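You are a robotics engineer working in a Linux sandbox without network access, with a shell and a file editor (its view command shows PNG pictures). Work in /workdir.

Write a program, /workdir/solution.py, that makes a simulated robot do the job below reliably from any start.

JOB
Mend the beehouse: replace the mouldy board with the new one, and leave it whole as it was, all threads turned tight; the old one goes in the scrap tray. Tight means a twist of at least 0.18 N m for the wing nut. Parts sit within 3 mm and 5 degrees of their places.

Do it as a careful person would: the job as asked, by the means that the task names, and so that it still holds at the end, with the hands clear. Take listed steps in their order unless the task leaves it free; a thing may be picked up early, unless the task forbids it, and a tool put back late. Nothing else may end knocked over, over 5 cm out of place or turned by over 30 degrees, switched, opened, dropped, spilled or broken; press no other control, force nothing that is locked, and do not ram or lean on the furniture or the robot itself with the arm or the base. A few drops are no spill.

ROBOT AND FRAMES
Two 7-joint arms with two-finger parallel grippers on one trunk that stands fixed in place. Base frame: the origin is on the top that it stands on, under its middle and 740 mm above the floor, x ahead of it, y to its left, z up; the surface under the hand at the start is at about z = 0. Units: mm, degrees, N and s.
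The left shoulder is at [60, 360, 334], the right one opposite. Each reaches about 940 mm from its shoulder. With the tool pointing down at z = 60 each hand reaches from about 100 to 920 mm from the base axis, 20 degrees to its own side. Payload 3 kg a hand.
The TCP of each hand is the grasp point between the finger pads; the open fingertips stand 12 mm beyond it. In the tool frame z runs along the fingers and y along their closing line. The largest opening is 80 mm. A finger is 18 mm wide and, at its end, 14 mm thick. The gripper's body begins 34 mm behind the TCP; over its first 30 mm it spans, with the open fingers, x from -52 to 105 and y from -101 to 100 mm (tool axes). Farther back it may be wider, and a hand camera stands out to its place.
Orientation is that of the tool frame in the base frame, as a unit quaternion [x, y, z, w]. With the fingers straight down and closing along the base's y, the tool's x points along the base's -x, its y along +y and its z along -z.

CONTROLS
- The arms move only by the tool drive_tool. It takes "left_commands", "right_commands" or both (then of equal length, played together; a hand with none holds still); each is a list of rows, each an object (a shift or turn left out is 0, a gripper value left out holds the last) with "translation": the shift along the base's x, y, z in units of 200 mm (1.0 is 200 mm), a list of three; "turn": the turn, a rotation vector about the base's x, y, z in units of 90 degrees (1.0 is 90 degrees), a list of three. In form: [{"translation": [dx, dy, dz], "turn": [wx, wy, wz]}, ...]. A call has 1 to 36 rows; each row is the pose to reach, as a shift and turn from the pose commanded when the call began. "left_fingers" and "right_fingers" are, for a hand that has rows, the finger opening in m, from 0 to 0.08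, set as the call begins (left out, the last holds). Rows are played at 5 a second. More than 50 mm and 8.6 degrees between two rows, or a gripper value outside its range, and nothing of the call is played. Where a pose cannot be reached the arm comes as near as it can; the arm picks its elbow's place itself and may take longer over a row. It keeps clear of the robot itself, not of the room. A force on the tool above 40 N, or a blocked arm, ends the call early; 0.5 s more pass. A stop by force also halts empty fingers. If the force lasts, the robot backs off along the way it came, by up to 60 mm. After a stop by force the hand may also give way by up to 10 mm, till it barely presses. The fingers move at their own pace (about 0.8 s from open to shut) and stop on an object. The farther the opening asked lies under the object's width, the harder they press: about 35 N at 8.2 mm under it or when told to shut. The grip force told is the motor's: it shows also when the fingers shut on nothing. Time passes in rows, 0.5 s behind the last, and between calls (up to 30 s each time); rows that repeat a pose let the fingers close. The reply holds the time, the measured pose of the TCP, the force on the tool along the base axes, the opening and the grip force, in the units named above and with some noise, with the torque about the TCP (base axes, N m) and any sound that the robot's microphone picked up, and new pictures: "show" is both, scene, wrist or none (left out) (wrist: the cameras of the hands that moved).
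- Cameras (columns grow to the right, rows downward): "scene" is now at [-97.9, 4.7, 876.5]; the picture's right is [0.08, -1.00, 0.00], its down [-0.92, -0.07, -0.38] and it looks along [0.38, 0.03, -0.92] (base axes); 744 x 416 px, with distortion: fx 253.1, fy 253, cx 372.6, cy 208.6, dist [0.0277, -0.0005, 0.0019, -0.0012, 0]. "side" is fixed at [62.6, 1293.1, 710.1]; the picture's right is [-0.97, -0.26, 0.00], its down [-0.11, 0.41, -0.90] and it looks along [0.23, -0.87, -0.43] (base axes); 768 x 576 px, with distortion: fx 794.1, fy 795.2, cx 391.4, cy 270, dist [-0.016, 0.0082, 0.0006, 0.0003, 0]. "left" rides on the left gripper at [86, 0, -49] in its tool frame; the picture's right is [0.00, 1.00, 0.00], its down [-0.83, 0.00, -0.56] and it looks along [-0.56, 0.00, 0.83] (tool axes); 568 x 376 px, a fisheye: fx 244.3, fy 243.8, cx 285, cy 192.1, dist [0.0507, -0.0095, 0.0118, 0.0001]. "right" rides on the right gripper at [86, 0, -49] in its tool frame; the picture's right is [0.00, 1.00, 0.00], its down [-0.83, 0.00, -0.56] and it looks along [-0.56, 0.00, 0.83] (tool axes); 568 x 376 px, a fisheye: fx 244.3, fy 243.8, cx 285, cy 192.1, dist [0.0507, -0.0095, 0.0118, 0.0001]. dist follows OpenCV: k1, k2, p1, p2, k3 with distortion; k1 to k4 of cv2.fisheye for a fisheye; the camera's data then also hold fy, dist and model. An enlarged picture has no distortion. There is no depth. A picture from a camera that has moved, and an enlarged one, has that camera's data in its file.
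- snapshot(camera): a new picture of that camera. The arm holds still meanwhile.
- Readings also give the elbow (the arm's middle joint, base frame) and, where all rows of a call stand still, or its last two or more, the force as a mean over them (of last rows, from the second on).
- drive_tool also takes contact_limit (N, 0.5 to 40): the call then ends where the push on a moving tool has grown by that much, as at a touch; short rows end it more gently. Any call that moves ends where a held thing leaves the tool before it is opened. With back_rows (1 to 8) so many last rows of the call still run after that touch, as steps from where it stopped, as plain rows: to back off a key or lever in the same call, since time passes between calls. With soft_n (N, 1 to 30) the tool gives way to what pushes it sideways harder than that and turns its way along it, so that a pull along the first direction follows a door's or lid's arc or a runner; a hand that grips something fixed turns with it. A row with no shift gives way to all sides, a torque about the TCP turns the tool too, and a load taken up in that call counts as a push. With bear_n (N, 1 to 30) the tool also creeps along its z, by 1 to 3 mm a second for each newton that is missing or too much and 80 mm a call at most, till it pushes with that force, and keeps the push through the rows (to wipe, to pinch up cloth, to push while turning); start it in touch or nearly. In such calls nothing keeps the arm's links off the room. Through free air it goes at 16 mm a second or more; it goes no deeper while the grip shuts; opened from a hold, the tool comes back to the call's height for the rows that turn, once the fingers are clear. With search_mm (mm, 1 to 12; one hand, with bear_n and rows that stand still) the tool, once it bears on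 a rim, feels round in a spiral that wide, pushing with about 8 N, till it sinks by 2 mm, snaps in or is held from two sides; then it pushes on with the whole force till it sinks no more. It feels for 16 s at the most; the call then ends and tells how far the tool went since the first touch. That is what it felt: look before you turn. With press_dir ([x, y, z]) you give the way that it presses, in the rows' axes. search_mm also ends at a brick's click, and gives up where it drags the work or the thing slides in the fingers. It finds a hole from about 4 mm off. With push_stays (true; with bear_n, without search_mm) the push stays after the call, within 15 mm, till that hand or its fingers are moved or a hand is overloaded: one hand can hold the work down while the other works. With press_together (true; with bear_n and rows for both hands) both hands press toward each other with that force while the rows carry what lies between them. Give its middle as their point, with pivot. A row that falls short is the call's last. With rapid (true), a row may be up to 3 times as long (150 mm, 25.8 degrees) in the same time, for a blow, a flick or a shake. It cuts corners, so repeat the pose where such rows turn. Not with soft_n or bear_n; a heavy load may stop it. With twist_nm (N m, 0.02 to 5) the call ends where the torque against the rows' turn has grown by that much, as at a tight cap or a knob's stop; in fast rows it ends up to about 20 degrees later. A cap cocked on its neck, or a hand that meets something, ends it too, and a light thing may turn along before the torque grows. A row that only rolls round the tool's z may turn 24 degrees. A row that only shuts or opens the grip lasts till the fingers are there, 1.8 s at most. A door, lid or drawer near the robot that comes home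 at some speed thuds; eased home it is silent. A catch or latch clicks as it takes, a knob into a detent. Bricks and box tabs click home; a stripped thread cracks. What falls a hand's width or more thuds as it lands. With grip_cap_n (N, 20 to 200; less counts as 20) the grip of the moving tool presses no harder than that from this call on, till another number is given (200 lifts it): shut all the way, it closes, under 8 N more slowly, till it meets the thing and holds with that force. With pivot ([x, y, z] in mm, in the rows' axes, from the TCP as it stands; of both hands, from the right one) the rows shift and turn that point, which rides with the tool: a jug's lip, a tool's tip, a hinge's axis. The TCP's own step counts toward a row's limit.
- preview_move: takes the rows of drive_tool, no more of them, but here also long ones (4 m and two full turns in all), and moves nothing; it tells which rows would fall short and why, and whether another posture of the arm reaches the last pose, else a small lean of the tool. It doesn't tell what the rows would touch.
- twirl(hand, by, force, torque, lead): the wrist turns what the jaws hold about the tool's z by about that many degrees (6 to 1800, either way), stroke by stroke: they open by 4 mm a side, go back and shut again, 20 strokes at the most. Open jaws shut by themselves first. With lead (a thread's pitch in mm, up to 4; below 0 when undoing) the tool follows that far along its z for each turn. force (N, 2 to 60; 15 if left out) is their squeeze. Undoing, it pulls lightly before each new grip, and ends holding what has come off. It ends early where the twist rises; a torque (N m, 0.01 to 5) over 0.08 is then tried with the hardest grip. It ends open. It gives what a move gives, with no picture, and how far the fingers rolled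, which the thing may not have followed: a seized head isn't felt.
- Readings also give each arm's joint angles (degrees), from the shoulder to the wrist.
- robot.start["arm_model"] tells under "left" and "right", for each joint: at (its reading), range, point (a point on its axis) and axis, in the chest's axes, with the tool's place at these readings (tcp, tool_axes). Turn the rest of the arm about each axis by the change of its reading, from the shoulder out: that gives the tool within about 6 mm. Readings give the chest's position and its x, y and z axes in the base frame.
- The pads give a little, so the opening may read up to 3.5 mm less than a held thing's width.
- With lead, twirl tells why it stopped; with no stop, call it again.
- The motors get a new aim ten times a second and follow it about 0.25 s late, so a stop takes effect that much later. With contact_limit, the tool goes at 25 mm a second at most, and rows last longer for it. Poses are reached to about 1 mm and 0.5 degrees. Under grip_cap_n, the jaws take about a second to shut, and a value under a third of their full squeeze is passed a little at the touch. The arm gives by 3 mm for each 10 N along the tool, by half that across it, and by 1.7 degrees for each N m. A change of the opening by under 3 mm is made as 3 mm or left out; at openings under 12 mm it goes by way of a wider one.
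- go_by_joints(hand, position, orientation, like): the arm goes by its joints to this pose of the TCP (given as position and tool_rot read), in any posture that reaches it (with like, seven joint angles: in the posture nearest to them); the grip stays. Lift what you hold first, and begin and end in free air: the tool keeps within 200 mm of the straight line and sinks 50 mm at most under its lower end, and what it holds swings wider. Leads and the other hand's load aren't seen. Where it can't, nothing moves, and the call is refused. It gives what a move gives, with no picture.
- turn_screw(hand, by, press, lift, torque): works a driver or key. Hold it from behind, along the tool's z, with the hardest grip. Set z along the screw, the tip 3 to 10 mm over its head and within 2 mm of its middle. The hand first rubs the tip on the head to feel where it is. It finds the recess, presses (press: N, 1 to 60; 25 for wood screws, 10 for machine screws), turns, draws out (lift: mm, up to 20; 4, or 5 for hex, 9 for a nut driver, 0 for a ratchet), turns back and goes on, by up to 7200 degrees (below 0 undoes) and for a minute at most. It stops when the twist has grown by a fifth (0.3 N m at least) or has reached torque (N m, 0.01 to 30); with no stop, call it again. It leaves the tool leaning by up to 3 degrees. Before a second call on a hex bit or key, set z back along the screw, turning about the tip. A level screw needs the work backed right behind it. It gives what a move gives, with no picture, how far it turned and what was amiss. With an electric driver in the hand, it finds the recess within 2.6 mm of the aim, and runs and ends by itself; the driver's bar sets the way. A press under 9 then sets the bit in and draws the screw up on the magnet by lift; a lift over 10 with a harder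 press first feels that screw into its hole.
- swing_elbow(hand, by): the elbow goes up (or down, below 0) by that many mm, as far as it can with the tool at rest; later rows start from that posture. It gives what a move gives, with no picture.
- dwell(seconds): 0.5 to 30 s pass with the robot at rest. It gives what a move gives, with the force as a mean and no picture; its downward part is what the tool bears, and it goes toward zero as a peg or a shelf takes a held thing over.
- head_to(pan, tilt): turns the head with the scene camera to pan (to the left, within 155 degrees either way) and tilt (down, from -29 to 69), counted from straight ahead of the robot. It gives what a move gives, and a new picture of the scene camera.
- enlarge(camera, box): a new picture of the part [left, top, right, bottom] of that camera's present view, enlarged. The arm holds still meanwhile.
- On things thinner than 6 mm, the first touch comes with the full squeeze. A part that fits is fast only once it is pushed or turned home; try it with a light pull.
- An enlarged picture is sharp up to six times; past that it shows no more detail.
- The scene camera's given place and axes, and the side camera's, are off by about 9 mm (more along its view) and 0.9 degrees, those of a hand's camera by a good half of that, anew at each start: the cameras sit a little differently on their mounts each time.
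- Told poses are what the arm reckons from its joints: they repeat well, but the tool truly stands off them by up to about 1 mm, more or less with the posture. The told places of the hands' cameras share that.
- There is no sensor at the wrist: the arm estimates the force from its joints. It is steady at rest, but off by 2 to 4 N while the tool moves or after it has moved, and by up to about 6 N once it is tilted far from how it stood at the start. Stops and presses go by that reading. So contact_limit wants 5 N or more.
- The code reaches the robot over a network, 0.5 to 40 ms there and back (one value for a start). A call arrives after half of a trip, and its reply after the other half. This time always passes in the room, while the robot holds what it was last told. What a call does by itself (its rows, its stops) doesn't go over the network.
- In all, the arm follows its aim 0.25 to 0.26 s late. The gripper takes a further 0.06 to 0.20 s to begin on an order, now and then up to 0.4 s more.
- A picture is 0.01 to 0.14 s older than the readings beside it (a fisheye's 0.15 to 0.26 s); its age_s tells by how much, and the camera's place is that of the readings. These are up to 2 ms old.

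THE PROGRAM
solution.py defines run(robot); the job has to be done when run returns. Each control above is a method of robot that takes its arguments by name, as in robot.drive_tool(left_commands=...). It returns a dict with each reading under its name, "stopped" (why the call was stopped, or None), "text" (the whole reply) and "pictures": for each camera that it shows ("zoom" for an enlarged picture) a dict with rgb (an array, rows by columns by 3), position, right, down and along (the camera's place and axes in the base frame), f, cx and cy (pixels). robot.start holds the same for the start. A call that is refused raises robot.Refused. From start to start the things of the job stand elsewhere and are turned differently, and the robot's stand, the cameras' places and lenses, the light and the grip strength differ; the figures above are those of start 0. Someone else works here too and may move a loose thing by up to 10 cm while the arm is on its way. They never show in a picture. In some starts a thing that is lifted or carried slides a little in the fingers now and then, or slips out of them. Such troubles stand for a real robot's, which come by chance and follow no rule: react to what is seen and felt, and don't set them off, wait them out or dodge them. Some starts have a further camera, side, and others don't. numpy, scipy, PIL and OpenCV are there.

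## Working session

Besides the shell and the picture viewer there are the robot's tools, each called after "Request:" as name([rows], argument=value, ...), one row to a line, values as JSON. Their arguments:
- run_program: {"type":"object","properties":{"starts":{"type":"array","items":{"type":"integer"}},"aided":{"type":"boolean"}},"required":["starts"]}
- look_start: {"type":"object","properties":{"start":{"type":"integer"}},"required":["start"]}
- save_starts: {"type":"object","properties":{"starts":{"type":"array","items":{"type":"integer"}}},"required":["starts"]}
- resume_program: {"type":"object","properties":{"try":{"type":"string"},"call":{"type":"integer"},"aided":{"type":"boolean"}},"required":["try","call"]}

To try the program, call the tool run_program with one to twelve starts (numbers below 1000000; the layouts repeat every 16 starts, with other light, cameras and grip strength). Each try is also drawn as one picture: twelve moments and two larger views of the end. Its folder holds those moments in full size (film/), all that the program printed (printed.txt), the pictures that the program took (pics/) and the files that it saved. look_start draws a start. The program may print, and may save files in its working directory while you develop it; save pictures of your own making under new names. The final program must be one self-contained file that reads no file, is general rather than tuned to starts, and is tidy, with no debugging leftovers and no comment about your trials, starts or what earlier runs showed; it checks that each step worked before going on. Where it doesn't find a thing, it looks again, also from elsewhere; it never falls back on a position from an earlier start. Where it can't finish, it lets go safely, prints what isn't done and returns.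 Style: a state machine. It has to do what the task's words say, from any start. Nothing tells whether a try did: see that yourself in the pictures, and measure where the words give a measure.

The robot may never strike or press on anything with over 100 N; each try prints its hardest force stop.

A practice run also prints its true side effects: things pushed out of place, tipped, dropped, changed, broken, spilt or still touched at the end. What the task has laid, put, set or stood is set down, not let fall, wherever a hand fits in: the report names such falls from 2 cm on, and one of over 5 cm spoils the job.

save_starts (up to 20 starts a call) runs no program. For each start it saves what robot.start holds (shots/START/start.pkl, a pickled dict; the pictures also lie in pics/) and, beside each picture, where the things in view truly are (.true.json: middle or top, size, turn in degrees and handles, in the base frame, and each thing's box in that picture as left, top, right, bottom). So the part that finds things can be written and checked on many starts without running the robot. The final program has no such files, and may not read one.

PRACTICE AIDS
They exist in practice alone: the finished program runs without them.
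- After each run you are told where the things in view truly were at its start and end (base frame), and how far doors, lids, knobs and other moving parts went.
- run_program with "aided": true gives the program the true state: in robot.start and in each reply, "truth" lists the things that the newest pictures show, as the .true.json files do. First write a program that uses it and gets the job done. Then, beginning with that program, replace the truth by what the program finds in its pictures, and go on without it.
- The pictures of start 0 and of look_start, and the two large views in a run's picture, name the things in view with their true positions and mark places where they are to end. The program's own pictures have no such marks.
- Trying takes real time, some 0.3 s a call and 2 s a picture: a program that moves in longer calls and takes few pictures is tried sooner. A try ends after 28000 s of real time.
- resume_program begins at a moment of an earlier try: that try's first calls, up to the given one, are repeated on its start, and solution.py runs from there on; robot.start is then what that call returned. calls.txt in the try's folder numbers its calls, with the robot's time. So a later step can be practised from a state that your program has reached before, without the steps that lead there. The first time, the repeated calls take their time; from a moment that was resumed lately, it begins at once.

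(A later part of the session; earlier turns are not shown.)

Request:
run_program(starts=[96,97,98,99,100,101,104,105,106,107,108,110], aided=false)

```text
start 96: the program ran to its end; ended at 1955 s after 1086 calls; force stops 0; side effects: none; picture: runs/041_start96/film.png
truly, at the start (base frame, mm): blue nest board middle [285.0, 170.0, 30.0], turned -90.0 degrees; white nest board middle [285.0, 170.0, 46.0], turned -90.0 degrees; red nest board middle [285.0, 170.0, 62.0], turned -90.0 degrees; new board middle [267.0, 373.0, 8.0], turned -178.0 degrees; green nest board middle [285.0, 170.0, 94.0], turned -90.0 degrees; orange nest board middle [285.0, 170.0, 110.0], turned -90.0 degrees; nest roof middle [285.0, 170.0, 133.0], turned -90.0 degrees; wing nut middle [240.0, 170.0, 158.0], turned -90.0 degrees; wing nut middle [330.0, 170.0, 158.0], turned -90.0 degrees; mouldy board middle [285.0, 170.0, 78.0], turned -90.0 degrees; scrap tray top [208.0, -84.0, 4.0], turned -75.0 degrees; leaflet middle [600.0, 98.0, 133.0], turned -88.0 degrees
truly, at the end (base frame, mm): blue nest board middle [285.0, 170.0, 30.0], turned -90.0 degrees; white nest board middle [285.0, 170.0, 45.0], turned -90.0 degrees; red nest board middle [285.0, 170.0, 61.0], turned -90.0 degrees; new board middle [285.0, 170.0, 77.0], turned -91.0 degrees; green nest board middle [285.0, 169.0, 93.0], turned -90.0 degrees; orange nest board middle [284.0, 170.0, 109.0], turned -90.0 degrees; nest roof middle [285.0, 169.0, 132.0], turned -90.0 degrees; wing nut middle [240.0, 170.0, 157.0], turned 39.0 degrees; wing nut middle [330.0, 170.0, 157.0], turned -62.0 degrees; mouldy board middle [205.0, -85.0, 12.0], turned 106.0 degrees; scrap tray top [208.0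, -84.0, 4.0], turned -75.0 degrees
The near wing nut bears 0.67 N m.
Mishap: the right hand cannot get at the far wing nut
Mishap: no hand can get at the far wing nut
Mishap: the far wing nut is not to be found
Mishap: no hand can get at the far wing nut
Mishap: no hand can get at the far wing nut
Mishap: no hand can get at the far wing nut
Mishap: the fingers did not shut on the far wing nut
Mishap: the fingers did not shut on the far wing nut
Mishap: no hand can get at the far wing nut
Mishap: no hand can get at the far wing nut
Mishap: no hand can get at the far wing nut
Mishap: no hand can get at the far wing nut
Mishap: the far wing nut is not to be found
The far wing nut bears 0.46 N m.
Done.

start 97: the program ran to its end; ended at 913 s after 627 calls; force stops 0; side effects: none; picture: runs/041_start97/film.png
truly, at the start (base frame, mm): blue nest board middle [235.0, 170.0, 30.0], turned -90.0 degrees; white nest board middle [235.0, 170.0, 46.0], turned -90.0 degrees; red nest board middle [235.0, 170.0, 62.0], turned -90.0 degrees; new board middle [359.0, 345.0, 8.0], turned 76.0 degrees; green nest board middle [235.0, 170.0, 94.0], turned -90.0 degrees; orange nest board middle [235.0, 170.0, 110.0], turned -90.0 degrees; nest roof middle [235.0, 170.0, 133.0], turned -90.0 degrees; wing nut middle [190.0, 170.0, 158.0], turned -90.0 degrees; wing nut middle [280.0, 170.0, 158.0], turned -90.0 degrees; mouldy board middle [235.0, 170.0, 78.0], turned -90.0 degrees; scrap tray top [295.0, -125.0, 4.0], turned -122.0 degrees; leaflet middle [583.0, 154.0, 133.0], turned -90.0 degrees; slate foot middle [235.0, 170.0, 81.0], turned -90.0 degrees; scrap tray middle [295.0, -125.0, 14.0], turned -122.0 degrees
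truly, at the end (base frame, mm): blue nest board middle [235.0, 169.0, 30.0], turned -90.0 degrees; white nest board middle [235.0, 169.0, 45.0], turned -90.0 degrees; red nest board middle [235.0, 169.0, 61.0], turned -90.0 degrees; new board middle [235.0, 169.0, 77.0], turned -90.0 degrees; green nest board middle [236.0, 170.0, 93.0], turned -90.0 degrees; orange nest board middle [236.0, 169.0, 109.0], turned -89.0 degrees; nest roof middle [235.0, 170.0, 132.0], turned -90.0 degrees; wing nut middle [190.0, 169.0, 157.0], turned 28.0 degrees; wing nut middle [280.0, 169.0, 157.0], turned -69.0 degrees; mouldy board middle [293.0, -124.0, 12.0], turned 58.0 degrees; scrap tray top [295.0, -125.0, 4.0], turned -122.0 degrees
Mishap: the board 5 does not go on the rods as it is held
The near wing nut bears 0.63 N m.
The far wing nut bears 0.55 N m.
Done.

start 98: the program ran to its end; ended at 868 s after 605 calls; force stops 0; side effects: none; picture: runs/041_start98/film.png
truly, at the start (base frame, mm): blue nest board middle [285.0, 120.0, 30.0], turned -90.0 degrees; white nest board middle [285.0, 120.0, 46.0], turned -90.0 degrees; red nest board middle [285.0, 120.0, 62.0], turned -90.0 degrees; new board middle [319.0, 343.0, 8.0], turned -78.0 degrees; green nest board middle [285.0, 120.0, 94.0], turned -90.0 degrees; orange nest board middle [285.0, 120.0, 110.0], turned -90.0 degrees; nest roof middle [285.0, 120.0, 133.0], turned -90.0 degrees; wing nut middle [240.0, 120.0, 158.0], turned -90.0 degrees; wing nut middle [330.0, 120.0, 158.0], turned -90.0 degrees; mouldy board middle [285.0, 120.0, 78.0], turned -90.0 degrees; scrap tray top [204.0, -145.0, 4.0], turned -94.0 degrees; leaflet middle [577.0, 0.0, 133.0], turned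 -88.0 degrees
truly, at the end (base frame, mm): blue nest board middle [285.0, 119.0, 30.0], turned -89.0 degrees; white nest board middle [285.0, 119.0, 45.0], turned -89.0 degrees; red nest board middle [285.0, 119.0, 61.0], turned -89.0 degrees; new board middle [284.0, 120.0, 77.0], turned -89.0 degrees; green nest board middle [285.0, 119.0, 93.0], turned -89.0 degrees; orange nest board middle [284.0, 119.0, 109.0], turned -90.0 degrees; nest roof middle [285.0, 120.0, 132.0], turned -89.0 degrees; wing nut middle [240.0, 118.0, 157.0], turned 20.0 degrees; wing nut middle [330.0, 119.0, 157.0], turned -74.0 degrees; mouldy board middle [204.0, -145.0, 12.0], turned 86.0 degrees; scrap tray top [204.0, -145.0, 4.0], turned -94.0 degrees
The near wing nut bears 0.54 N m.
The far wing nut bears 0.64 N m.
Done.

start 99: the program ran to its end; ended at 905 s after 614 calls; force stops 0; side effects: none; picture: runs/041_start99/film.png
truly, at the start (base frame, mm): blue nest board middle [285.0, 120.0, 30.0], turned -90.0 degrees; white nest board middle [285.0, 120.0, 46.0], turned -90.0 degrees; red nest board middle [285.0, 120.0, 62.0], turned -90.0 degrees; new board middle [279.0, 360.0, 8.0], turned 136.0 degrees; green nest board middle [285.0, 120.0, 94.0], turned -90.0 degrees; orange nest board middle [285.0, 120.0, 110.0], turned -90.0 degrees; nest roof middle [285.0, 120.0, 133.0], turned -90.0 degrees; wing nut middle [240.0, 120.0, 158.0], turned -90.0 degrees; wing nut middle [330.0, 120.0, 158.0], turned -90.0 degrees; mouldy board middle [285.0, 120.0, 78.0], turned -90.0 degrees; scrap tray top [278.0, -190.0, 4.0], turned -58.0 degrees; leaflet middle [604.0, 224.0, 133.0], turned -91.0 degrees; slate foot middle [285.0, 120.0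, 81.0], turned -90.0 degrees
truly, at the end (base frame, mm): blue nest board middle [285.0, 120.0, 30.0], turned -90.0 degrees; white nest board middle [285.0, 120.0, 45.0], turned -90.0 degrees; red nest board middle [285.0, 120.0, 61.0], turned -90.0 degrees; new board middle [284.0, 120.0, 77.0], turned -91.0 degrees; green nest board middle [285.0, 120.0, 93.0], turned -91.0 degrees; orange nest board middle [285.0, 120.0, 109.0], turned -91.0 degrees; nest roof middle [285.0, 119.0, 132.0], turned -90.0 degrees; wing nut middle [240.0, 120.0, 157.0], turned 49.0 degrees; wing nut middle [330.0, 120.0, 157.0], turned -62.0 degrees; mouldy board middle [280.0, -190.0, 12.0], turned -58.0 degrees; scrap tray top [278.0, -190.0, 4.0], turned -58.0 degrees
The near wing nut bears 0.65 N m.
The far wing nut bears 0.79 N m.
Done.

start 100: the program ran to its end; ended at 929 s after 610 calls; force stops 0; side effects: none; picture: runs/041_start100/film.png
truly, at the start (base frame, mm): blue nest board middle [285.0, 120.0, 30.0], turned -90.0 degrees; white nest board middle [285.0, 120.0, 46.0], turned -90.0 degrees; red nest board middle [285.0, 120.0, 62.0], turned -90.0 degrees; new board middle [218.0, 496.0, 8.0], turned -48.0 degrees; green nest board middle [285.0, 120.0, 94.0], turned -90.0 degrees; orange nest board middle [285.0, 120.0, 110.0], turned -90.0 degrees; nest roof middle [285.0, 120.0, 133.0], turned -90.0 degrees; wing nut middle [240.0, 120.0, 158.0], turned -90.0 degrees; wing nut middle [330.0, 120.0, 158.0], turned -90.0 degrees; mouldy board middle [285.0, 120.0, 78.0], turned -90.0 degrees; scrap tray top [211.0, -167.0, 4.0], turned -107.0 degrees; leaflet middle [572.0, 89.0, 133.0], turned -79.0 degrees
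truly, at the end (base frame, mm): blue nest board middle [284.0, 119.0, 30.0], turned -91.0 degrees; white nest board middle [284.0, 119.0, 45.0], turned -91.0 degrees; red nest board middle [284.0, 119.0, 61.0], turned -91.0 degrees; new board middle [283.0, 119.0, 77.0], turned -91.0 degrees; green nest board middle [284.0, 119.0, 93.0], turned -90.0 degrees; orange nest board middle [284.0, 119.0, 109.0], turned -90.0 degrees; nest roof middle [284.0, 119.0, 132.0], turned -90.0 degrees; wing nut middle [239.0, 120.0, 157.0], turned 34.0 degrees; wing nut middle [329.0, 118.0, 157.0], turned -30.0 degrees; mouldy board middle [211.0, -162.0, 12.0], turned 74.0 degrees; scrap tray top [213.0, -161.0, 4.0], turned -107.0 degrees
The near wing nut bears 0.50 N m.
The far wing nut bears 0.29 N m.
Done.

start 101: the program ran to its end; ended at 946 s after 614 calls; force stops 0; side effects: none; picture: runs/041_start101/film.png
truly, at the start (base frame, mm): blue nest board middle [285.0, 170.0, 30.0], turned -90.0 degrees; white nest board middle [285.0, 170.0, 46.0], turned -90.0 degrees; red nest board middle [285.0, 170.0, 62.0], turned -90.0 degrees; new board middle [354.0, 325.0, 8.0], turned 56.0 degrees; green nest board middle [285.0, 170.0, 94.0], turned -90.0 degrees; orange nest board middle [285.0, 170.0, 110.0], turned -90.0 degrees; nest roof middle [285.0, 170.0, 133.0], turned -90.0 degrees; wing nut middle [240.0, 170.0, 158.0], turned -90.0 degrees; wing nut middle [330.0, 170.0, 158.0], turned -90.0 degrees; mouldy board middle [285.0, 170.0, 78.0], turned -90.0 degrees; scrap tray top [257.0, -72.0, 4.0], turned -75.0 degrees; leaflet middle [570.0, 48.0, 133.0], turned -84.0 degrees
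truly, at the end (base frame, mm): blue nest board middle [284.0, 170.0, 30.0], turned -90.0 degrees; white nest board middle [284.0, 170.0, 45.0], turned -90.0 degrees; red nest board middle [284.0, 170.0, 61.0], turned -90.0 degrees; new board middle [285.0, 170.0, 77.0], turned -90.0 degrees; green nest board middle [284.0, 170.0, 93.0], turned -90.0 degrees; orange nest board middle [285.0, 170.0, 109.0], turned -90.0 degrees; nest roof middle [284.0, 169.0, 132.0], turned -90.0 degrees; wing nut middle [239.0, 170.0, 157.0], turned 21.0 degrees; wing nut middle [329.0, 170.0, 157.0], turned -76.0 degrees; mouldy board middle [259.0, -72.0, 12.0], turned -74.0 degrees; scrap tray top [257.0, -72.0, 4.0], turned -75.0 degrees
The near wing nut bears 0.54 N m.
The far wing nut bears 0.48 N m.
Done.

start 104: the program ran to its end; ended at 927 s after 623 calls; force stops 0; side effects: none; picture: runs/041_start104/film.png
truly, at the start (base frame, mm): blue nest board middle [235.0, 170.0, 30.0], turned -90.0 degrees; white nest board middle [235.0, 170.0, 46.0], turned -90.0 degrees; red nest board middle [235.0, 170.0, 62.0], turned -90.0 degrees; new board middle [409.0, 387.0, 8.0], turned 143.0 degrees; green nest board middle [235.0, 170.0, 94.0], turned -90.0 degrees; orange nest board middle [235.0, 170.0, 110.0], turned -90.0 degrees; nest roof middle [235.0, 170.0, 133.0], turned -90.0 degrees; wing nut middle [190.0, 170.0, 158.0], turned -90.0 degrees; wing nut middle [280.0, 170.0, 158.0], turned -90.0 degrees; mouldy board middle [235.0, 170.0, 78.0], turned -90.0 degrees; scrap tray top [229.0, -183.0, 4.0], turned -113.0 degrees; leaflet middle [555.0, 70.0, 133.0], turned -84.0 degrees
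truly, at the end (base frame, mm): blue nest board middle [235.0, 169.0, 30.0], turned -90.0 degrees; white nest board middle [235.0, 169.0, 45.0], turned -90.0 degrees; red nest board middle [235.0, 169.0, 61.0], turned -90.0 degrees; new board middle [235.0, 170.0, 77.0], turned -90.0 degrees; green nest board middle [234.0, 169.0, 93.0], turned -90.0 degrees; orange nest board middle [235.0, 169.0, 109.0], turned -90.0 degrees; nest roof middle [235.0, 169.0, 132.0], turned -90.0 degrees; wing nut middle [190.0, 169.0, 157.0], turned 19.0 degrees; wing nut middle [280.0, 169.0, 157.0], turned -73.0 degrees; mouldy board middle [230.0, -182.0, 12.0], turned 68.0 degrees; scrap tray top [231.0, -178.0, 4.0], turned -113.0 degrees
The near wing nut bears 0.52 N m.
The far wing nut bears 0.67 N m.
Done.

start 105: the program ran to its end; ended at 1010 s after 685 calls; force stops 0; side effects: none; picture: runs/041_start105/film.png
truly, at the start (base frame, mm): blue nest board middle [235.0, 70.0, 30.0], turned -90.0 degrees; white nest board middle [235.0, 70.0, 46.0], turned -90.0 degrees; red nest board middle [235.0, 70.0, 62.0], turned -90.0 degrees; new board middle [104.0, 195.0, 8.0], turned 92.0 degrees; green nest board middle [235.0, 70.0, 94.0], turned -90.0 degrees; orange nest board middle [235.0, 70.0, 110.0], turned -90.0 degrees; nest roof middle [235.0, 70.0, 133.0], turned -90.0 degrees; wing nut middle [190.0, 70.0, 158.0], turned -90.0 degrees; wing nut middle [280.0, 70.0, 158.0], turned -90.0 degrees; mouldy board middle [235.0, 70.0, 78.0], turned -90.0 degrees; scrap tray top [383.0, -301.0, 4.0], turned -52.0 degrees; leaflet middle [528.0, 94.0, 133.0], turned -74.0 degrees; scrap tray middle [383.0, -301.0, 14.0], turned -52.0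 degrees
truly, at the end (base frame, mm): blue nest board middle [235.0, 71.0, 30.0], turned -90.0 degrees; white nest board middle [235.0, 71.0, 45.0], turned -90.0 degrees; red nest board middle [235.0, 71.0, 61.0], turned -90.0 degrees; new board middle [235.0, 72.0, 77.0], turned -90.0 degrees; green nest board middle [236.0, 71.0, 93.0], turned -90.0 degrees; orange nest board middle [236.0, 71.0, 109.0], turned -90.0 degrees; nest roof middle [236.0, 70.0, 132.0], turned -90.0 degrees; wing nut middle [190.0, 71.0, 157.0], turned 21.0 degrees; wing nut middle [280.0, 71.0, 157.0], turned -56.0 degrees; mouldy board middle [384.0, -300.0, 12.0], turned -52.0 degrees; scrap tray top [383.0, -301.0, 4.0], turned -52.0 degrees
Mishap: the board 5 does not go on the rods as it is held
The near wing nut bears 0.59 N m.
The far wing nut bears 0.40 N m.
Done.

start 106: the program ran to its end; ended at 1043 s after 687 calls; force stops 0; side effects: none; picture: runs/041_start106/film.png
truly, at the start (base frame, mm): blue nest board middle [285.0, 120.0, 30.0], turned -90.0 degrees; white nest board middle [285.0, 120.0, 46.0], turned -90.0 degrees; red nest board middle [285.0, 120.0, 62.0], turned -90.0 degrees; new board middle [228.0, 275.0, 8.0], turned 131.0 degrees; green nest board middle [285.0, 120.0, 94.0], turned -90.0 degrees; orange nest board middle [285.0, 120.0, 110.0], turned -90.0 degrees; nest roof middle [285.0, 120.0, 133.0], turned -90.0 degrees; wing nut middle [240.0, 120.0, 158.0], turned -90.0 degrees; wing nut middle [330.0, 120.0, 158.0], turned -90.0 degrees; mouldy board middle [285.0, 120.0, 78.0], turned -90.0 degrees; scrap tray top [334.0, -250.0, 4.0], turned -119.0 degrees; leaflet middle [611.0, 217.0, 133.0], turned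 -102.0 degrees
truly, at the end (base frame, mm): blue nest board middle [284.0, 120.0, 30.0], turned -90.0 degrees; white nest board middle [284.0, 120.0, 45.0], turned -90.0 degrees; red nest board middle [284.0, 120.0, 61.0], turned -90.0 degrees; new board middle [284.0, 121.0, 77.0], turned -90.0 degrees; green nest board middle [285.0, 121.0, 93.0], turned -90.0 degrees; orange nest board middle [285.0, 120.0, 109.0], turned -90.0 degrees; nest roof middle [285.0, 120.0, 132.0], turned -90.0 degrees; wing nut middle [239.0, 121.0, 157.0], turned 23.0 degrees; wing nut middle [329.0, 121.0, 157.0], turned -72.0 degrees; mouldy board middle [333.0, -250.0, 12.0], turned 61.0 degrees; scrap tray top [334.0, -250.0, 4.0], turned -119.0 degrees
Mishap: the right hand was stopped in row 11 (right hand): the held thing left the tool; the commanded pose is now the measured one
The near wing nut bears 0.62 N m.
Mishap: the far wing nut does not sit on the rods
The far wing nut bears 0.61 N m.
Done.

start 107: the program ran to its end; ended at 995 s after 660 calls; force stops 0; side effects: none; picture: runs/041_start107/film.png
truly, at the start (base frame, mm): blue nest board middle [285.0, 220.0, 30.0], turned -90.0 degrees; white nest board middle [285.0, 220.0, 46.0], turned -90.0 degrees; red nest board middle [285.0, 220.0, 62.0], turned -90.0 degrees; new board middle [357.0, 373.0, 8.0], turned -75.0 degrees; green nest board middle [285.0, 220.0, 94.0], turned -90.0 degrees; orange nest board middle [285.0, 220.0, 110.0], turned -90.0 degrees; nest roof middle [285.0, 220.0, 133.0], turned -90.0 degrees; wing nut middle [240.0, 220.0, 158.0], turned -90.0 degrees; wing nut middle [330.0, 220.0, 158.0], turned -90.0 degrees; mouldy board middle [285.0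, 220.0, 78.0], turned -90.0 degrees; scrap tray top [309.0, -180.0, 4.0], turned -67.0 degrees; leaflet middle [596.0, 206.0, 133.0], turned -94.0 degrees
truly, at the end (base frame, mm): blue nest board middle [285.0, 220.0, 30.0], turned -90.0 degrees; white nest board middle [285.0, 221.0, 45.0], turned -90.0 degrees; red nest board middle [285.0, 221.0, 61.0], turned -90.0 degrees; new board middle [285.0, 221.0, 77.0], turned -90.0 degrees; green nest board middle [286.0, 221.0, 93.0], turned -90.0 degrees; orange nest board middle [286.0, 221.0, 109.0], turned -90.0 degrees; nest roof middle [285.0, 220.0, 132.0], turned -90.0 degrees; wing nut middle [240.0, 220.0, 157.0], turned 17.0 degrees; wing nut middle [330.0, 221.0, 157.0], turned -70.0 degrees; mouldy board middle [309.0, -179.0, 12.0], turned -67.0 degrees; scrap tray top [309.0, -180.0, 4.0], turned -67.0 degrees
Mishap: the right hand was stopped in row 7 (right hand): the held thing left the tool; the commanded pose is now the measured one
The near wing nut bears 0.63 N m.
The far wing nut bears 0.50 N m.
Done.

start 108: the program ran to its end; ended at 972 s after 644 calls; force stops 0; side effects: none; picture: runs/041_start108/film.png
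truly, at the start (base frame, mm): blue nest board middle [285.0, 220.0, 30.0], turned -90.0 degrees; white nest board middle [285.0, 220.0, 46.0], turned -90.0 degrees; red nest board middle [285.0, 220.0, 62.0], turned -90.0 degrees; new board middle [267.0, 589.0, 8.0], turned -16.0 degrees; green nest board middle [285.0, 220.0, 94.0], turned -90.0 degrees; orange nest board middle [285.0, 220.0, 110.0], turned -90.0 degrees; nest roof middle [285.0, 220.0, 133.0], turned -90.0 degrees; wing nut middle [240.0, 220.0, 158.0], turned -90.0 degrees; wing nut middle [330.0, 220.0, 158.0], turned -90.0 degrees; mouldy board middle [285.0, 220.0, 78.0], turned -90.0 degrees; scrap tray top [198.0, -141.0, 4.0], turned -80.0 degrees; leaflet middle [585.0, 155.0, 133.0], turned -74.0 degrees; slate foot middle [285.0, 220.0, 81.0], turned -90.0 degrees
truly, at the end (base frame, mm): blue nest board middle [285.0, 219.0, 30.0], turned -90.0 degrees; white nest board middle [285.0, 219.0, 45.0], turned -90.0 degrees; red nest board middle [286.0, 219.0, 61.0], turned -90.0 degrees; new board middle [285.0, 220.0, 77.0], turned -90.0 degrees; green nest board middle [285.0, 220.0, 93.0], turned -90.0 degrees; orange nest board middle [285.0, 219.0, 109.0], turned -90.0 degrees; nest roof middle [286.0, 220.0, 132.0], turned -90.0 degrees; wing nut middle [240.0, 219.0, 157.0], turned 16.0 degrees; wing nut middle [330.0, 219.0, 157.0], turned -79.0 degrees; mouldy board middle [196.0, -141.0, 12.0], turned 100.0 degrees; scrap tray top [198.0, -141.0, 4.0], turned -80.0 degrees
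The near wing nut bears 0.68 N m.
The far wing nut bears 0.69 N m.
Done.

start 110: the program ran to its end; ended at 988 s after 631 calls; force stops 0; side effects: none; picture: runs/041_start110/film.png
truly, at the start (base frame, mm): blue nest board middle [285.0, 220.0, 30.0], turned -90.0 degrees; white nest board middle [285.0, 220.0, 46.0], turned -90.0 degrees; red nest board middle [285.0, 220.0, 62.0], turned -90.0 degrees; new board middle [289.0, 402.0, 8.0], turned -61.0 degrees; green nest board middle [285.0, 220.0, 94.0], turned -90.0 degrees; orange nest board middle [285.0, 220.0, 110.0], turned -90.0 degrees; nest roof middle [285.0, 220.0, 133.0], turned -90.0 degrees; wing nut middle [240.0, 220.0, 158.0], turned -90.0 degrees; wing nut middle [330.0, 220.0, 158.0], turned -90.0 degrees; mouldy board middle [285.0, 220.0, 78.0], turned -90.0 degrees; scrap tray top [230.0, -160.0, 4.0], turned -105.0 degrees; leaflet middle [549.0, 165.0, 133.0], turned -85.0 degrees; slate foot middle [285.0, 220.0, 81.0], turned -90.0 degrees
truly, at the end (base frame, mm): blue nest board middle [284.0, 219.0, 30.0], turned -91.0 degrees; white nest board middle [284.0, 219.0, 45.0], turned -91.0 degrees; red nest board middle [284.0, 219.0, 61.0], turned -91.0 degrees; new board middle [284.0, 220.0, 77.0], turned -90.0 degrees; green nest board middle [285.0, 220.0, 93.0], turned -90.0 degrees; orange nest board middle [285.0, 220.0, 109.0], turned -90.0 degrees; nest roof middle [285.0, 220.0, 132.0], turned -90.0 degrees; wing nut middle [239.0, 220.0, 157.0], turned 31.0 degrees; wing nut middle [329.0, 219.0, 157.0], turned -75.0 degrees; mouldy board middle [230.0, -159.0, 12.0], turned 75.0 degrees; scrap tray top [230.0, -160.0, 4.0],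 turned -105.0 degrees
Mishap: the right hand was stopped in row 21 (right hand): the arm was blocked (arm near the robot's body); the commanded pose is now the measured one
The near wing nut bears 0.45 N m.
The far wing nut bears 0.32 N m.
Done.
```

```bash
cd /workdir && cmp solution.py final_041.py && echo same && wc -l solution.py && ls runs/041_start96 && cat runs/041_start96/printed.txt && ls runs/041_start96/pics | wc -l
```

```text
same
1932 solution.py
calls.txt
film
film.png
pics
printed.txt
solution.py
The near wing nut bears 0.67 N m.
Mishap: the right hand cannot get at the far wing nut
Mishap: no hand can get at the far wing nut
Mishap: the far wing nut is not to be found
Mishap: no hand can get at the far wing nut
Mishap: no hand can get at the far wing nut
Mishap: no hand can get at the far wing nut
Mishap: the fingers did not shut on the far wing nut
Mishap: the fingers did not shut on the far wing nut
Mishap: no hand can get at the far wing nut
Mishap: no hand can get at the far wing nut
Mishap: no hand can get at the far wing nut
Mishap: no hand can get at the far wing nut
Mishap: the far wing nut is not to be found
The far wing nut bears 0.46 N m.
Done.
744
```

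View /workdir/runs/041_start96/film.png

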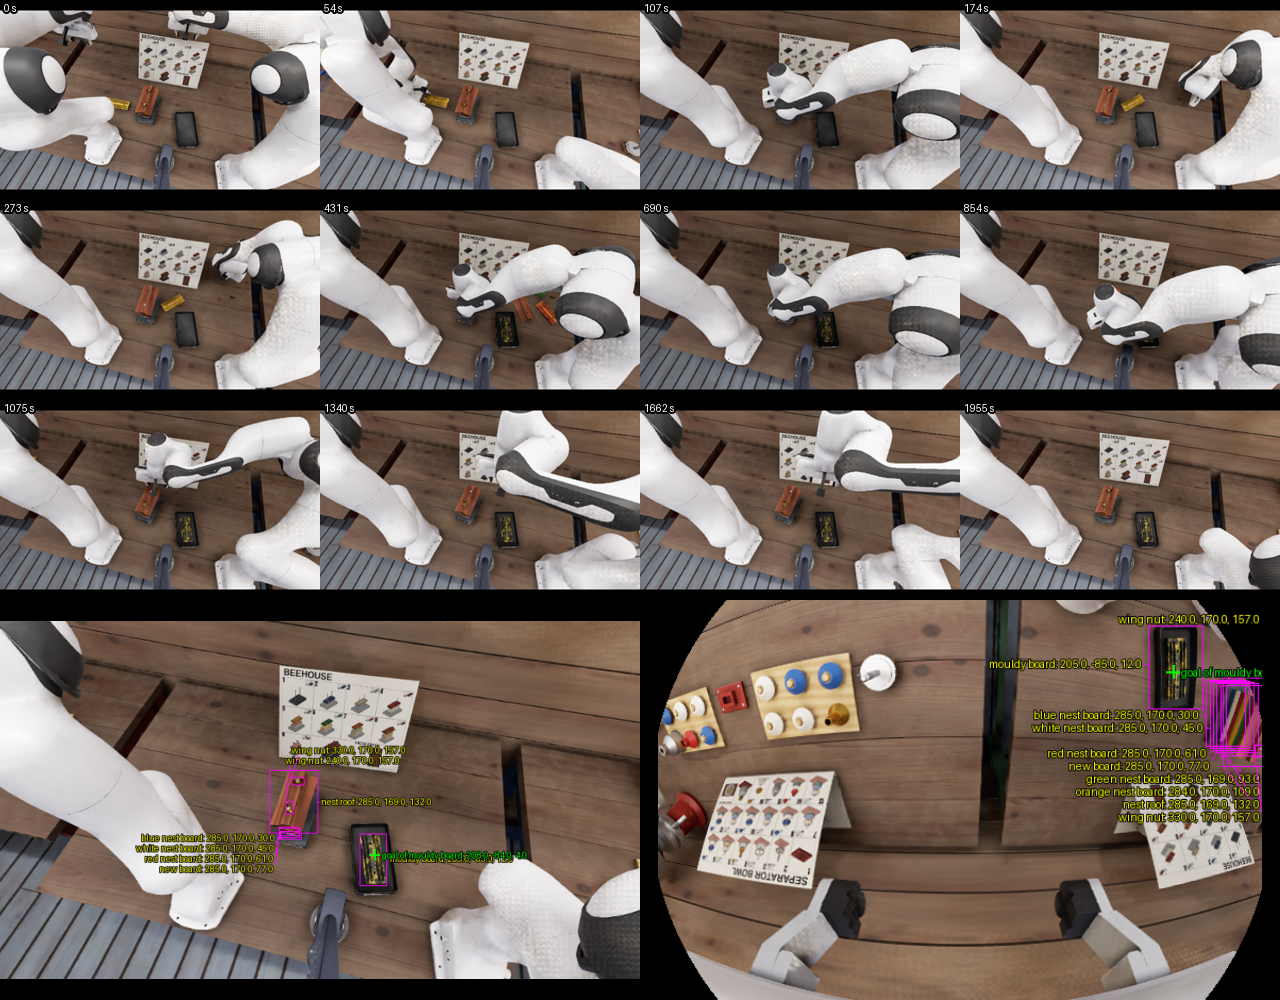

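```bash
cd /workdir && wc -l runs/041_start96/calls.txt && awk '{print substr($0,1,170)}' runs/041_start96/calls.txt | sed -n '1,3p' && ls runs/041_start96/pics | grep png | tail -150 | tr '\n' ' '
```

```text
1086 runs/041_start96/calls.txt
1 0.2 s preview_move
2 3.0 s drive_tool
3 6.4 s go_by_joints
569_zoom.png 572_right.png 573_zoom.png 576_right.png 577_zoom.png 580_right.png 583_right.png 584_zoom.png 587_right.png 588_zoom.png 592_right.png 593_zoom.png 599_left.png 605_right.png 606_zoom.png 609_right.png 610_zoom.png 613_right.png 614_zoom.png 618_right.png 619_zoom.png 622_right.png 623_zoom.png 626_right.png 627_zoom.png 630_right.png 631_zoom.png 634_right.png 635_zoom.png 638_right.png 639_zoom.png 644_right.png 649_right.png 653_right.png 659_left.png 666_right.png 667_zoom.png 670_right.png 671_zoom.png 674_right.png 675_zoom.png 679_right.png 682_right.png 685_right.png 686_zoom.png 689_right.png 690_zoom.png 694_right.png 695_zoom.png 698_right.png 699_zoom.png 702_right.png 703_zoom.png 706_right.png 707_zoom.png 710_right.png 714_right.png 723_right.png 727_right.png 735_right.png 740_right.png 744_right.png 748_right.png 753_right.png 759_left.png 765_right.png 766_zoom.png 769_right.png 770_zoom.png 773_right.png 774_zoom.png 777_right.png 778_zoom.png 781_right.png 782_zoom.png 785_right.png 786_zoom.png 790_right.png 791_zoom.png 794_right.png 795_zoom.png 798_right.png 799_zoom.png 802_right.png 805_right.png 806_zoom.png 809_right.png 810_zoom.png 813_right.png 814_zoom.png 817_right.png 820_right.png 821_zoom.png 824_right.png 825_zoom.png 828_right.png 829_zoom.png 832_right.png 833_zoom.png 836_right.png 837_zoom.png 841_right.png 842_zoom.png 845_right.png 848_right.png 849_zoom.png 852_right.png 853_zoom.png 856_right.png 857_zoom.png 860_right.png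 863_right.png 866_right.png 867_zoom.png 870_right.png 871_zoom.png 874_right.png 875_zoom.png 882_left.png 888_right.png 889_zoom.png 892_right.png 893_zoom.png 896_right.png 897_zoom.png 900_right.png 901_zoom.png 904_right.png 905_zoom.png 908_right.png 909_zoom.png 912_right.png 913_zoom.png 916_right.png 917_zoom.png 920_right.png 921_zoom.png 927_right.png 931_right.png 934_right.png 939_right.png 942_right.png 945_right.png 949_right.png 954_right.png 957_right.png 960_right.png 964_right.png 967_right.png 998_right.png 
```

```bash
cd /workdir && ls src && wc -l src/*.py && grep -n "^def \|^class \|    def " solution.py | tr '\n' ';' | cut -c1-9000
```

```text
a_geometry.py
b_vision.py
c_things.py
d_arms.py
e_bench.py
f_hands.py
g_nuts.py
h_job.py
  159 src/a_geometry.py
  158 src/b_vision.py
  296 src/c_things.py
  147 src/d_arms.py
  287 src/e_bench.py
  587 src/f_hands.py
   96 src/g_nuts.py
  188 src/h_job.py
 1918 total
26:def frame(place=(0, 0, 0), turn=(0, 0, 0)):;33:def flat(x=0, y=0, z=0, yaw=0):;37:def nudge(v):;41:def raised(pose, by):;45:def at_height(pose, z):;49:def carry(pose, points):;53:def turn_of(pose):;57:def heading(pose):;61:def tilt(pose):;65:def wrap(angle, period=360):;69:def apart(a, b):;73:def differ(a, b):;78:def close(a, b, mm, degrees):;83:def grip(x=0, y=0, z=0, yaw=0, lean=0):;88:def steps(limit, step):;92:def grid(*axes):;96:def block(x, y, z, pose=np.eye(4)):;102:def moved(pose, blocks):;106:def distance(blocks, points):;112:def hidden(blocks, eye, points):;124:def lines(ends, step=4.0):;134:def circle(x, y, z, radius, count=12):;140:def outline(x, y, z, step=4.0, corner=0):;145:def mirrored(edges, axis):;151:def carried(pose, edges):;155:def flanks(x, radius, low, high, eye, step=2.0):;168:class View:;175:    def __init__(self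, picture, place, gap, mount, tone):;192:    def pixels(self, points, camera=None):;204:    def frames(self, uv):;212:    def sees(self, points, blocks):;215:    def covered(self, blocks):;224:    def sample(self, image, uv):;229:    def normals(self, edges, camera=None):;234:    def edge_map(self, blur):;245:    def support(self, edges, shifts, blur, camera=None):;254:    def nearest_edges(self, edges, reach, camera=None):;273:def fit_edges(model, spread, reaches):;284:        def misses(y):;306:def finger_edges(view):;311:def mount_from_fingers(view):;328:class Shape:;331:    def __init__(self, half, height, edges, blocks, face=None, border=8, upright=(), fingers=0):;343:    def edges(self, eye):;347:def board_shape():;358:def roof_shape():;366:def nut_shape():;379:def foot_shape():;386:def tray_shape():;393:def leaflet_shape():;400:def trunk_shape():;416:class Thing:;419:    def __init__(self, name, shape, *colours, home=None):;424:    def pose(self):;427:    def set(self, pose, carrier=None):;430:    def blocks(self):;433:    def skin(self):;436:    def bottom(self):;439:    def edges(self, eye):;443:def bench_tone(view):;452:def likeness(tints, colours):;465:def seek(view, match, shape, places, blocks, yaws=None):;481:def align(view, edges, pose, reach, swing, blocks):;500:def lengthwise(view, edges, pose, blocks):;507:def hand_blocks(gap):;516:def own_blocks(view):;521:def fit_in_hand(view, shape, pose, reach):;523:    def edges_at(placed):;544:class Silhouette:;547:    def __init__(self, view, match, known, centre, radius, blocks):;557:    def overlap(self, blocks):;562:    def evidence(self, blocks):;568:def fit_outline(silhouettes, shape, starts, freedom):;570:    def placed(x, start):;574:    def misfit(x, start):;589:def closed_end(view, pose, blocks):;603:def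 ribbing(view, pose, blocks):;612:def strip(view, pose, blocks, across, shift=0):;623:class Mishap(Exception):;626:    def __init__(self, what, lost=None):;631:class Arm:;636:    def __init__(self, robot, side, rest):;645:    def read(self, reply):;651:    def wrist(self, pose):;657:    def span(self, pose):;660:    def bearing(self, pose):;663:    def roll(self, pose):;667:    def reaches(self, pose, spare=0):;670:    def in_reach(self, pose, spare=4):;680:    def drawn_in(self, goal, height, share):;685:    def blocks(self, pose, gap, laden):;691:    def path(self, *poses, pace=45, turn=8):;706:    def commands(self, rows):;714:    def can(self, rows):;718:    def play(self, rows, gap=None, **limits):;735:    def move(self, *poses, gap=None, settle=2, **pace):;740:    def feel(self, goal, force):;746:    def raise_elbow(self):;752:    def fold(self, joints):;760:    def look(self, box=None):;779:class Bench:;782:    def __init__(self):;797:    def things(self, but=()):;803:    def stack(self):;806:    def in_place(self, part):;809:    def is_scrapped(self, part):;812:    def top(self):;816:    def screens(self, view, but=()):;820:    def note_bare(self, view):;825:    def edges(self, view, thing):;828:    def match(self, view, thing, reach):;841:    def track(self, view, thing, reach=8):;862:    def colour_maps(self, view, thing):;866:        def alike(other):;881:    def silhouette(self, view, part, centre):;885:    def patches(self, view, part):;899:    def pin_down(self, views, part, place):;924:    def fall(self, part, pose):;933:    def lay(self, thing, pose):;941:    def spot(self, view, thing):;965:    def on_rod(self, view, place):;972:    def sits(self, view, part):;983:    def examine(self, view, board):;1000:    def clearances(self, arm, poses, gap, but=(),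 laden=True):;1011:    def room(self, shape, pose, but=()):;1016:    def elbow_room(self, part, spots):;1022:    def lies_well(self, part):;1032:    def free_places(self, part, arms, margin, avoid=()):;1073:def odd_grips(shape, pose):;1075:    def over(x, y, floor, yaw, lean):;1098:def eased(pose):;1105:def nut_lean(hold):;1117:def wings(pose):;1122:def awkwardness(shape, pose, goal):;1130:def face_up(part):;1135:def girth(part, tool):;1141:class Hands:;1144:    def __init__(self, robot, bench):;1151:    def other(self, arm):;1154:    def use(self, arm):;1163:    def calibrate(self, arm):;1174:    def route(self, arm, goal, gap, then=()):;1192:    def travel(self, arm, goal, gap=None):;1200:    def suits(self, arm, goal, gap, but=(), spare=0):;1208:    def plan(self, arm, goals, gap, but=()):;1222:    def grips(self, arm, part, pose, odd=False):;1224:        def strain(goal):;1228:        def facing(goal):;1236:    def plan_grip(self, arm, part, odd=False):;1239:    def look_from(self, arm, *poses):;1248:    def look_round(self, thing):;1262:    def look_about(self, place, radius):;1273:    def find(self, thing):;1280:    def locate(self, part):;1291:    def look_at_house(self):;1299:    def view_house(self):;1305:    def trace(self, part):;1324:    def approach(self, arm, part, odd=False):;1340:    def seize(self, arm, part, odd=False):;1354:    def lift(self, arm, part):;1366:    def take(self, arm, part, odd=False):;1370:    def check_hold(self, arm):;1383:    def let_go(self, arm, part, rise):;1388:    def lower(self, arm, place):;1398:    def setting(self, arm, place):;1413:    def bring(self, arm, places, tray=None):;1428:    def set_down(self, arm, place, blind=False):;1439:    def discard(self, arm):;1454:    def turns(self, arm, place):;1458:    def places(self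, arm, part, margin):;1466:    def reserve(self, parts):;1476:    def park(self, arm, blind=False):;1480:        def choices():;1497:    def takes(self, arm, part, pose, odd=False):;1503:    def handicap(self, arm, part):;1510:    def relay(self, part):;1520:    def ready(self, part):;1528:    def thread(self):;1533:        def over(place, y=0):;1559:    def clear(self, arm):;1584:    def withdraw(self):;1596:    def lanes(self, part):;1608:    def drag(self, part):;1618:        def leads(goal, shift):;1630:    def draw(self, arm, part, goal, rows, shift):;1652:class Winder:;1655:    def __init__(self, hands, nut):;1660:    def height(self):;1663:    def roll(self, angle, rise, gap):;1668:    def turn(self, angle):;1680:    def turn_to(self, height):;1684:    def is_fast(self):;1694:    def undo(self):;1701:    def start(self):;1713:    def house_turn(self):;1724:    def tighten(self):;1748:class Job:;1753:    def __init__(self, robot):;1761:    def run(self):;1773:    def note_lost(self, thing):;1777:    def survey(self):;1791:    def fetch(self):;1801:    def unscrew(self):;1811:    def unstack(self):;1828:    def scrap(self):;1840:    def tidy(self):;1848:    def restack(self):;1855:    def mount(self, part):;1861:    def fasten(self):;1880:    def square(self):;1895:    def inspect(self):;1905:    def recover(self):;1919:    def give_up(self):;1931:def run(robot):;
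```

```bash
cd /workdir && cat > sheet96.py <<'E'
import sys
from PIL import Image, ImageDraw
import os
d='runs/041_start96/pics/'
ns=[int(a) for a in sys.argv[2:]]
fs=[f for n in ns for f in sorted(os.listdir(d)) if f.startswith('%03d_'%n) and f.endswith('png')]
W,H=426,282
im=Image.new('RGB',(W*3,H*((len(fs)+2)//3)))
for i,f in enumerate(fs):
    p=Image.open(d+f).convert('RGB').resize((W,H))
    ImageDraw.Draw(p).text((4,4),f,fill=(255,255,0))
    im.paste(p,(W*(i%3),H*(i//3)))
im.save(sys.argv[1])
E
ls runs/041_start96/pics | grep png | head -230 | tail -110| tr '\n' ' '; python sheet96.py s96a.png 569 572 573 583 584 605 606 644 649 653 710 714; sed -n '1236,1370p' solution.py
```

```text
272_right.png 275_right.png 279_right.png 283_right.png 287_right.png 293_right.png 296_right.png 299_right.png 303_right.png 307_right.png 313_right.png 316_right.png 319_right.png 323_right.png 327_right.png 333_right.png 336_right.png 339_right.png 343_right.png 346_right.png 378_right.png 381_right.png 383_right.png 385_right.png 387_right.png 389_right.png 391_right.png 393_right.png 395_right.png 397_right.png 399_right.png 401_right.png 403_right.png 405_right.png 407_right.png 409_right.png 411_right.png 414_right.png 416_right.png 419_right.png 421_right.png 423_right.png 425_right.png 427_right.png 429_right.png 431_right.png 433_right.png 435_right.png 437_right.png 439_right.png 441_right.png 443_right.png 445_right.png 447_right.png 449_right.png 451_right.png 453_right.png 455_right.png 457_right.png 460_right.png 462_right.png 464_right.png 466_right.png 468_right.png 470_right.png 472_right.png 474_right.png 476_right.png 478_right.png 481_right.png 483_right.png 485_right.png 487_right.png 489_right.png 491_right.png 495_right.png 501_right.png 505_right.png 512_left.png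 518_right.png 521_right.png 524_right.png 525_zoom.png 528_right.png 529_zoom.png 533_right.png 534_zoom.png 537_right.png 538_zoom.png 541_right.png 542_zoom.png 545_right.png 546_zoom.png 549_right.png 552_right.png 553_zoom.png 556_right.png 557_zoom.png 561_right.png 562_zoom.png 565_right.png 568_right.png 569_zoom.png 572_right.png 573_zoom.png 576_right.png 577_zoom.png 580_right.png 583_right.png 584_zoom.png     def plan_grip(self, arm, part, odd=False):
        return self.plan(arm, self.grips(arm, part, part.pose, odd), OPENINGS[part.shape], [part])

    def look_from(self, arm, *poses):
        """A view from the first of the poses that the arm can get to, or None."""
        self.use(arm)
        for pose in poses:
            rows = self.route(arm, arm.in_reach(pose), 80)
            if rows:
                arm.play(rows, 80)
                return arm.look()

    def look_round(self, thing):
        """Views from one place after another, first from above the thing's last place."""
        stations = [(self.right, grip(260, 0, 400)), (self.left, self.lookouts[self.left]),
                    (self.right, self.lookouts[self.right]), (self.right, grip(330, 130, 380, 180)),
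                    (self.right, grip(400, 220, 340, 0, 20)), (self.right, grip(520, -220, 340, 0, 20)),
                    (self.right, grip(200, -140, 340, 140)), (self.left, grip(400, 560, 340, -140))]
        if thing.offset is not None:
            x, y = thing.pose[:2, 3]
            arm = self.left if y > 300 else self.right
            stations.insert(0, (arm, flat(x, y, 330, arm.bearing(thing.pose)) @ grip(50, 0, 0, 0, 10)))
        for view in filter(None, (self.look_from(*station) for station in stations)):
            self.bench.note_bare(view)
            yield view

    def look_about(self, place, radius):
        """Enlarged views of all that lies within this radius of a place, from three sides."""
        arm = self.left if place[1] > 300 else self.right
        floor = place[2] + 100 + 60 * (apart(frame(place), self.bench.house.pose) < 130 and place[2] < 100)
        heights = [height for height in (150, CRUISE, 280, 330) if height > floor]
        for yaw in arm.bearing(frame(place)) - 45 * arm.sign + np.array([-100, 0, 100]):
            view = self.look_from(arm, *(grip(*place[:2], height, yaw) for height in heights))
            if view:
                uv = np.clip(view.pixels(place + circle(0, 0, 10, radius)[:, :3]), 0, view.image.shape[1::-1])
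                yield arm.look([*uv.min(0).astype(int).tolist(), *uv.max(0).astype(int).tolist()])

    def find(self, thing):
        """Looks for a thing that stands on its base. Returns the view that shows it."""
        for view in self.look_round(thing):
            if self.bench.spot(view, thing):
                return view
        raise Mishap(f'the {thing.name} is not to be found')

    def locate(self, part):
        """Looks for a part that may lie anyhow: by its colour from afar, then by its outline from several sides."""
        tried = []
        for view in self.look_round(part):
            for place in self.bench.patches(view, part)[:3]:
                if all(norm(place - other) > 15 for other in tried):
                    tried.append(place)
                    if self.bench.pin_down([view, *self.look_about(place, part.shape.radius + 40)], part, place):
                        return
        raise Mishap(f'the {part.name} is not to be found')

    def look_at_house(self):
        """A look from close beside the house, which shows its rods and its top part."""
        arm, house = self.right, self.bench.house
        self.use(arm)
        yaw = 180 * (abs(wrap(heading(house.pose))) > 90)
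        self.travel(arm, house.pose @ flat(yaw=yaw) @ grip(-12.7, -55, CRUISE - 20), 80)
        return arm.look()

    def view_house(self):
        view = self.look_at_house()
        if not self.bench.spot(view, self.bench.house):
            raise Mishap('the beehouse is not as it should be', self.bench.house)
        return view

    def trace(self, part):
        """Finds a part that has got away: on the rods, on their tips or elsewhere. Lays it anew if it lies badly."""
        bench, house, seat, perched = self.bench, self.bench.house, None, False
        if part.home is not None and apart(part.pose, house.pose @ part.home) < 40:
            seat, view = part.pose if part.carrier is house else house.pose @ part.home, self.look_at_house()
            part.set(seat, house)
            if bench.sits(view, part):
                return
            part.set(at_height(seat, ROD_TOP))
            perched = part.shape is not NUT and bench.track(view, part, 12)
        if not perched:
            self.locate(part)
        if seat is not None and differ(part.pose, seat)[0] < 6 and tilt(part.pose) < ASKEW:
            part.set(seat, house)
            return
        for _ in range(4):
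            if bench.lies_well(part) or not self.relay(part):
                return

    def approach(self, arm, part, odd=False):
        """Brings the open hand above the part and looks at it there. Returns the pose in which to grip it."""
        on_rods = part.carrier is self.bench.house and part.shape is not NUT
        for _ in range(4):
            goal, rows = self.plan_grip(arm, part, odd)
            if not rows:
                raise Mishap(f'the {arm.side} hand cannot get at the {part.name}', part)
            arm.play(rows, OPENINGS[part.shape])
            hold, seen = inv(part.pose) @ goal, self.bench.house if on_rods else part
            if not self.bench.spot(arm.look(), seen):
                raise Mishap(f'the {part.name} is not where it was', seen)
            for yaw in (0, 180) if part.shape is NUT else (0,):
                if close(part.pose @ flat(yaw=yaw) @ hold, goal, 6, 5):
                    return part.pose @ flat(yaw=yaw) @ hold
        raise Mishap(f'the {part.name} is seen somewhere else each time', part)

    def seize(self, arm, part, odd=False):
        """Shuts the fingers on a part, without lifting it."""
        goal = self.approach(arm, part, odd)
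        arm.move(arm.in_reach(goal @ flat(z=-HOVER / 2), 0), pace=12, settle=0)
        if arm.feel(goal, 10) > 1.5 and arm.feel(goal, 10) > 1.5:
            raise Mishap(f'something is in the way at the {part.name}', part)
        if part.shape is NUT and tilt(part.pose) > 80:
            arm.feel(raised(goal, -5), 6)
            arm.move(raised(arm.aim, 1.2), settle=1)
        arm.move(gap=0, settle=1)
        arm.width = arm.gap
        if abs(arm.gap + 1 - girth(part, goal)) > 3.5:
            raise Mishap(f'the fingers did not shut on the {part.name}', part)

    def lift(self, arm, part):
        """Lifts a seized part clear of the bench, or of the rods."""
        start, before = arm.aim, (part.carrier, part.offset)
        rise = max(ROD_TOP + 22 - part.bottom(), 20) if apart(part.pose, self.bench.house.pose) < 60 else HOVER
        part.carrier, part.offset, arm.held = arm, inv(start) @ part.pose, part
        arm.move(arm.in_reach(raised(start, rise)), pace=8)
        if arm.load > 9:
            arm.move(start, pace=5)
            arm.held, (part.carrier, part.offset) = None, before
            raise Mishap(f'the {part.name} does not come free')
        self.check_hold(arm)

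    def take(self, arm, part, odd=False):
        self.seize(arm, part, odd)
        self.lift(arm, part)

    def check_hold(self, arm):
```

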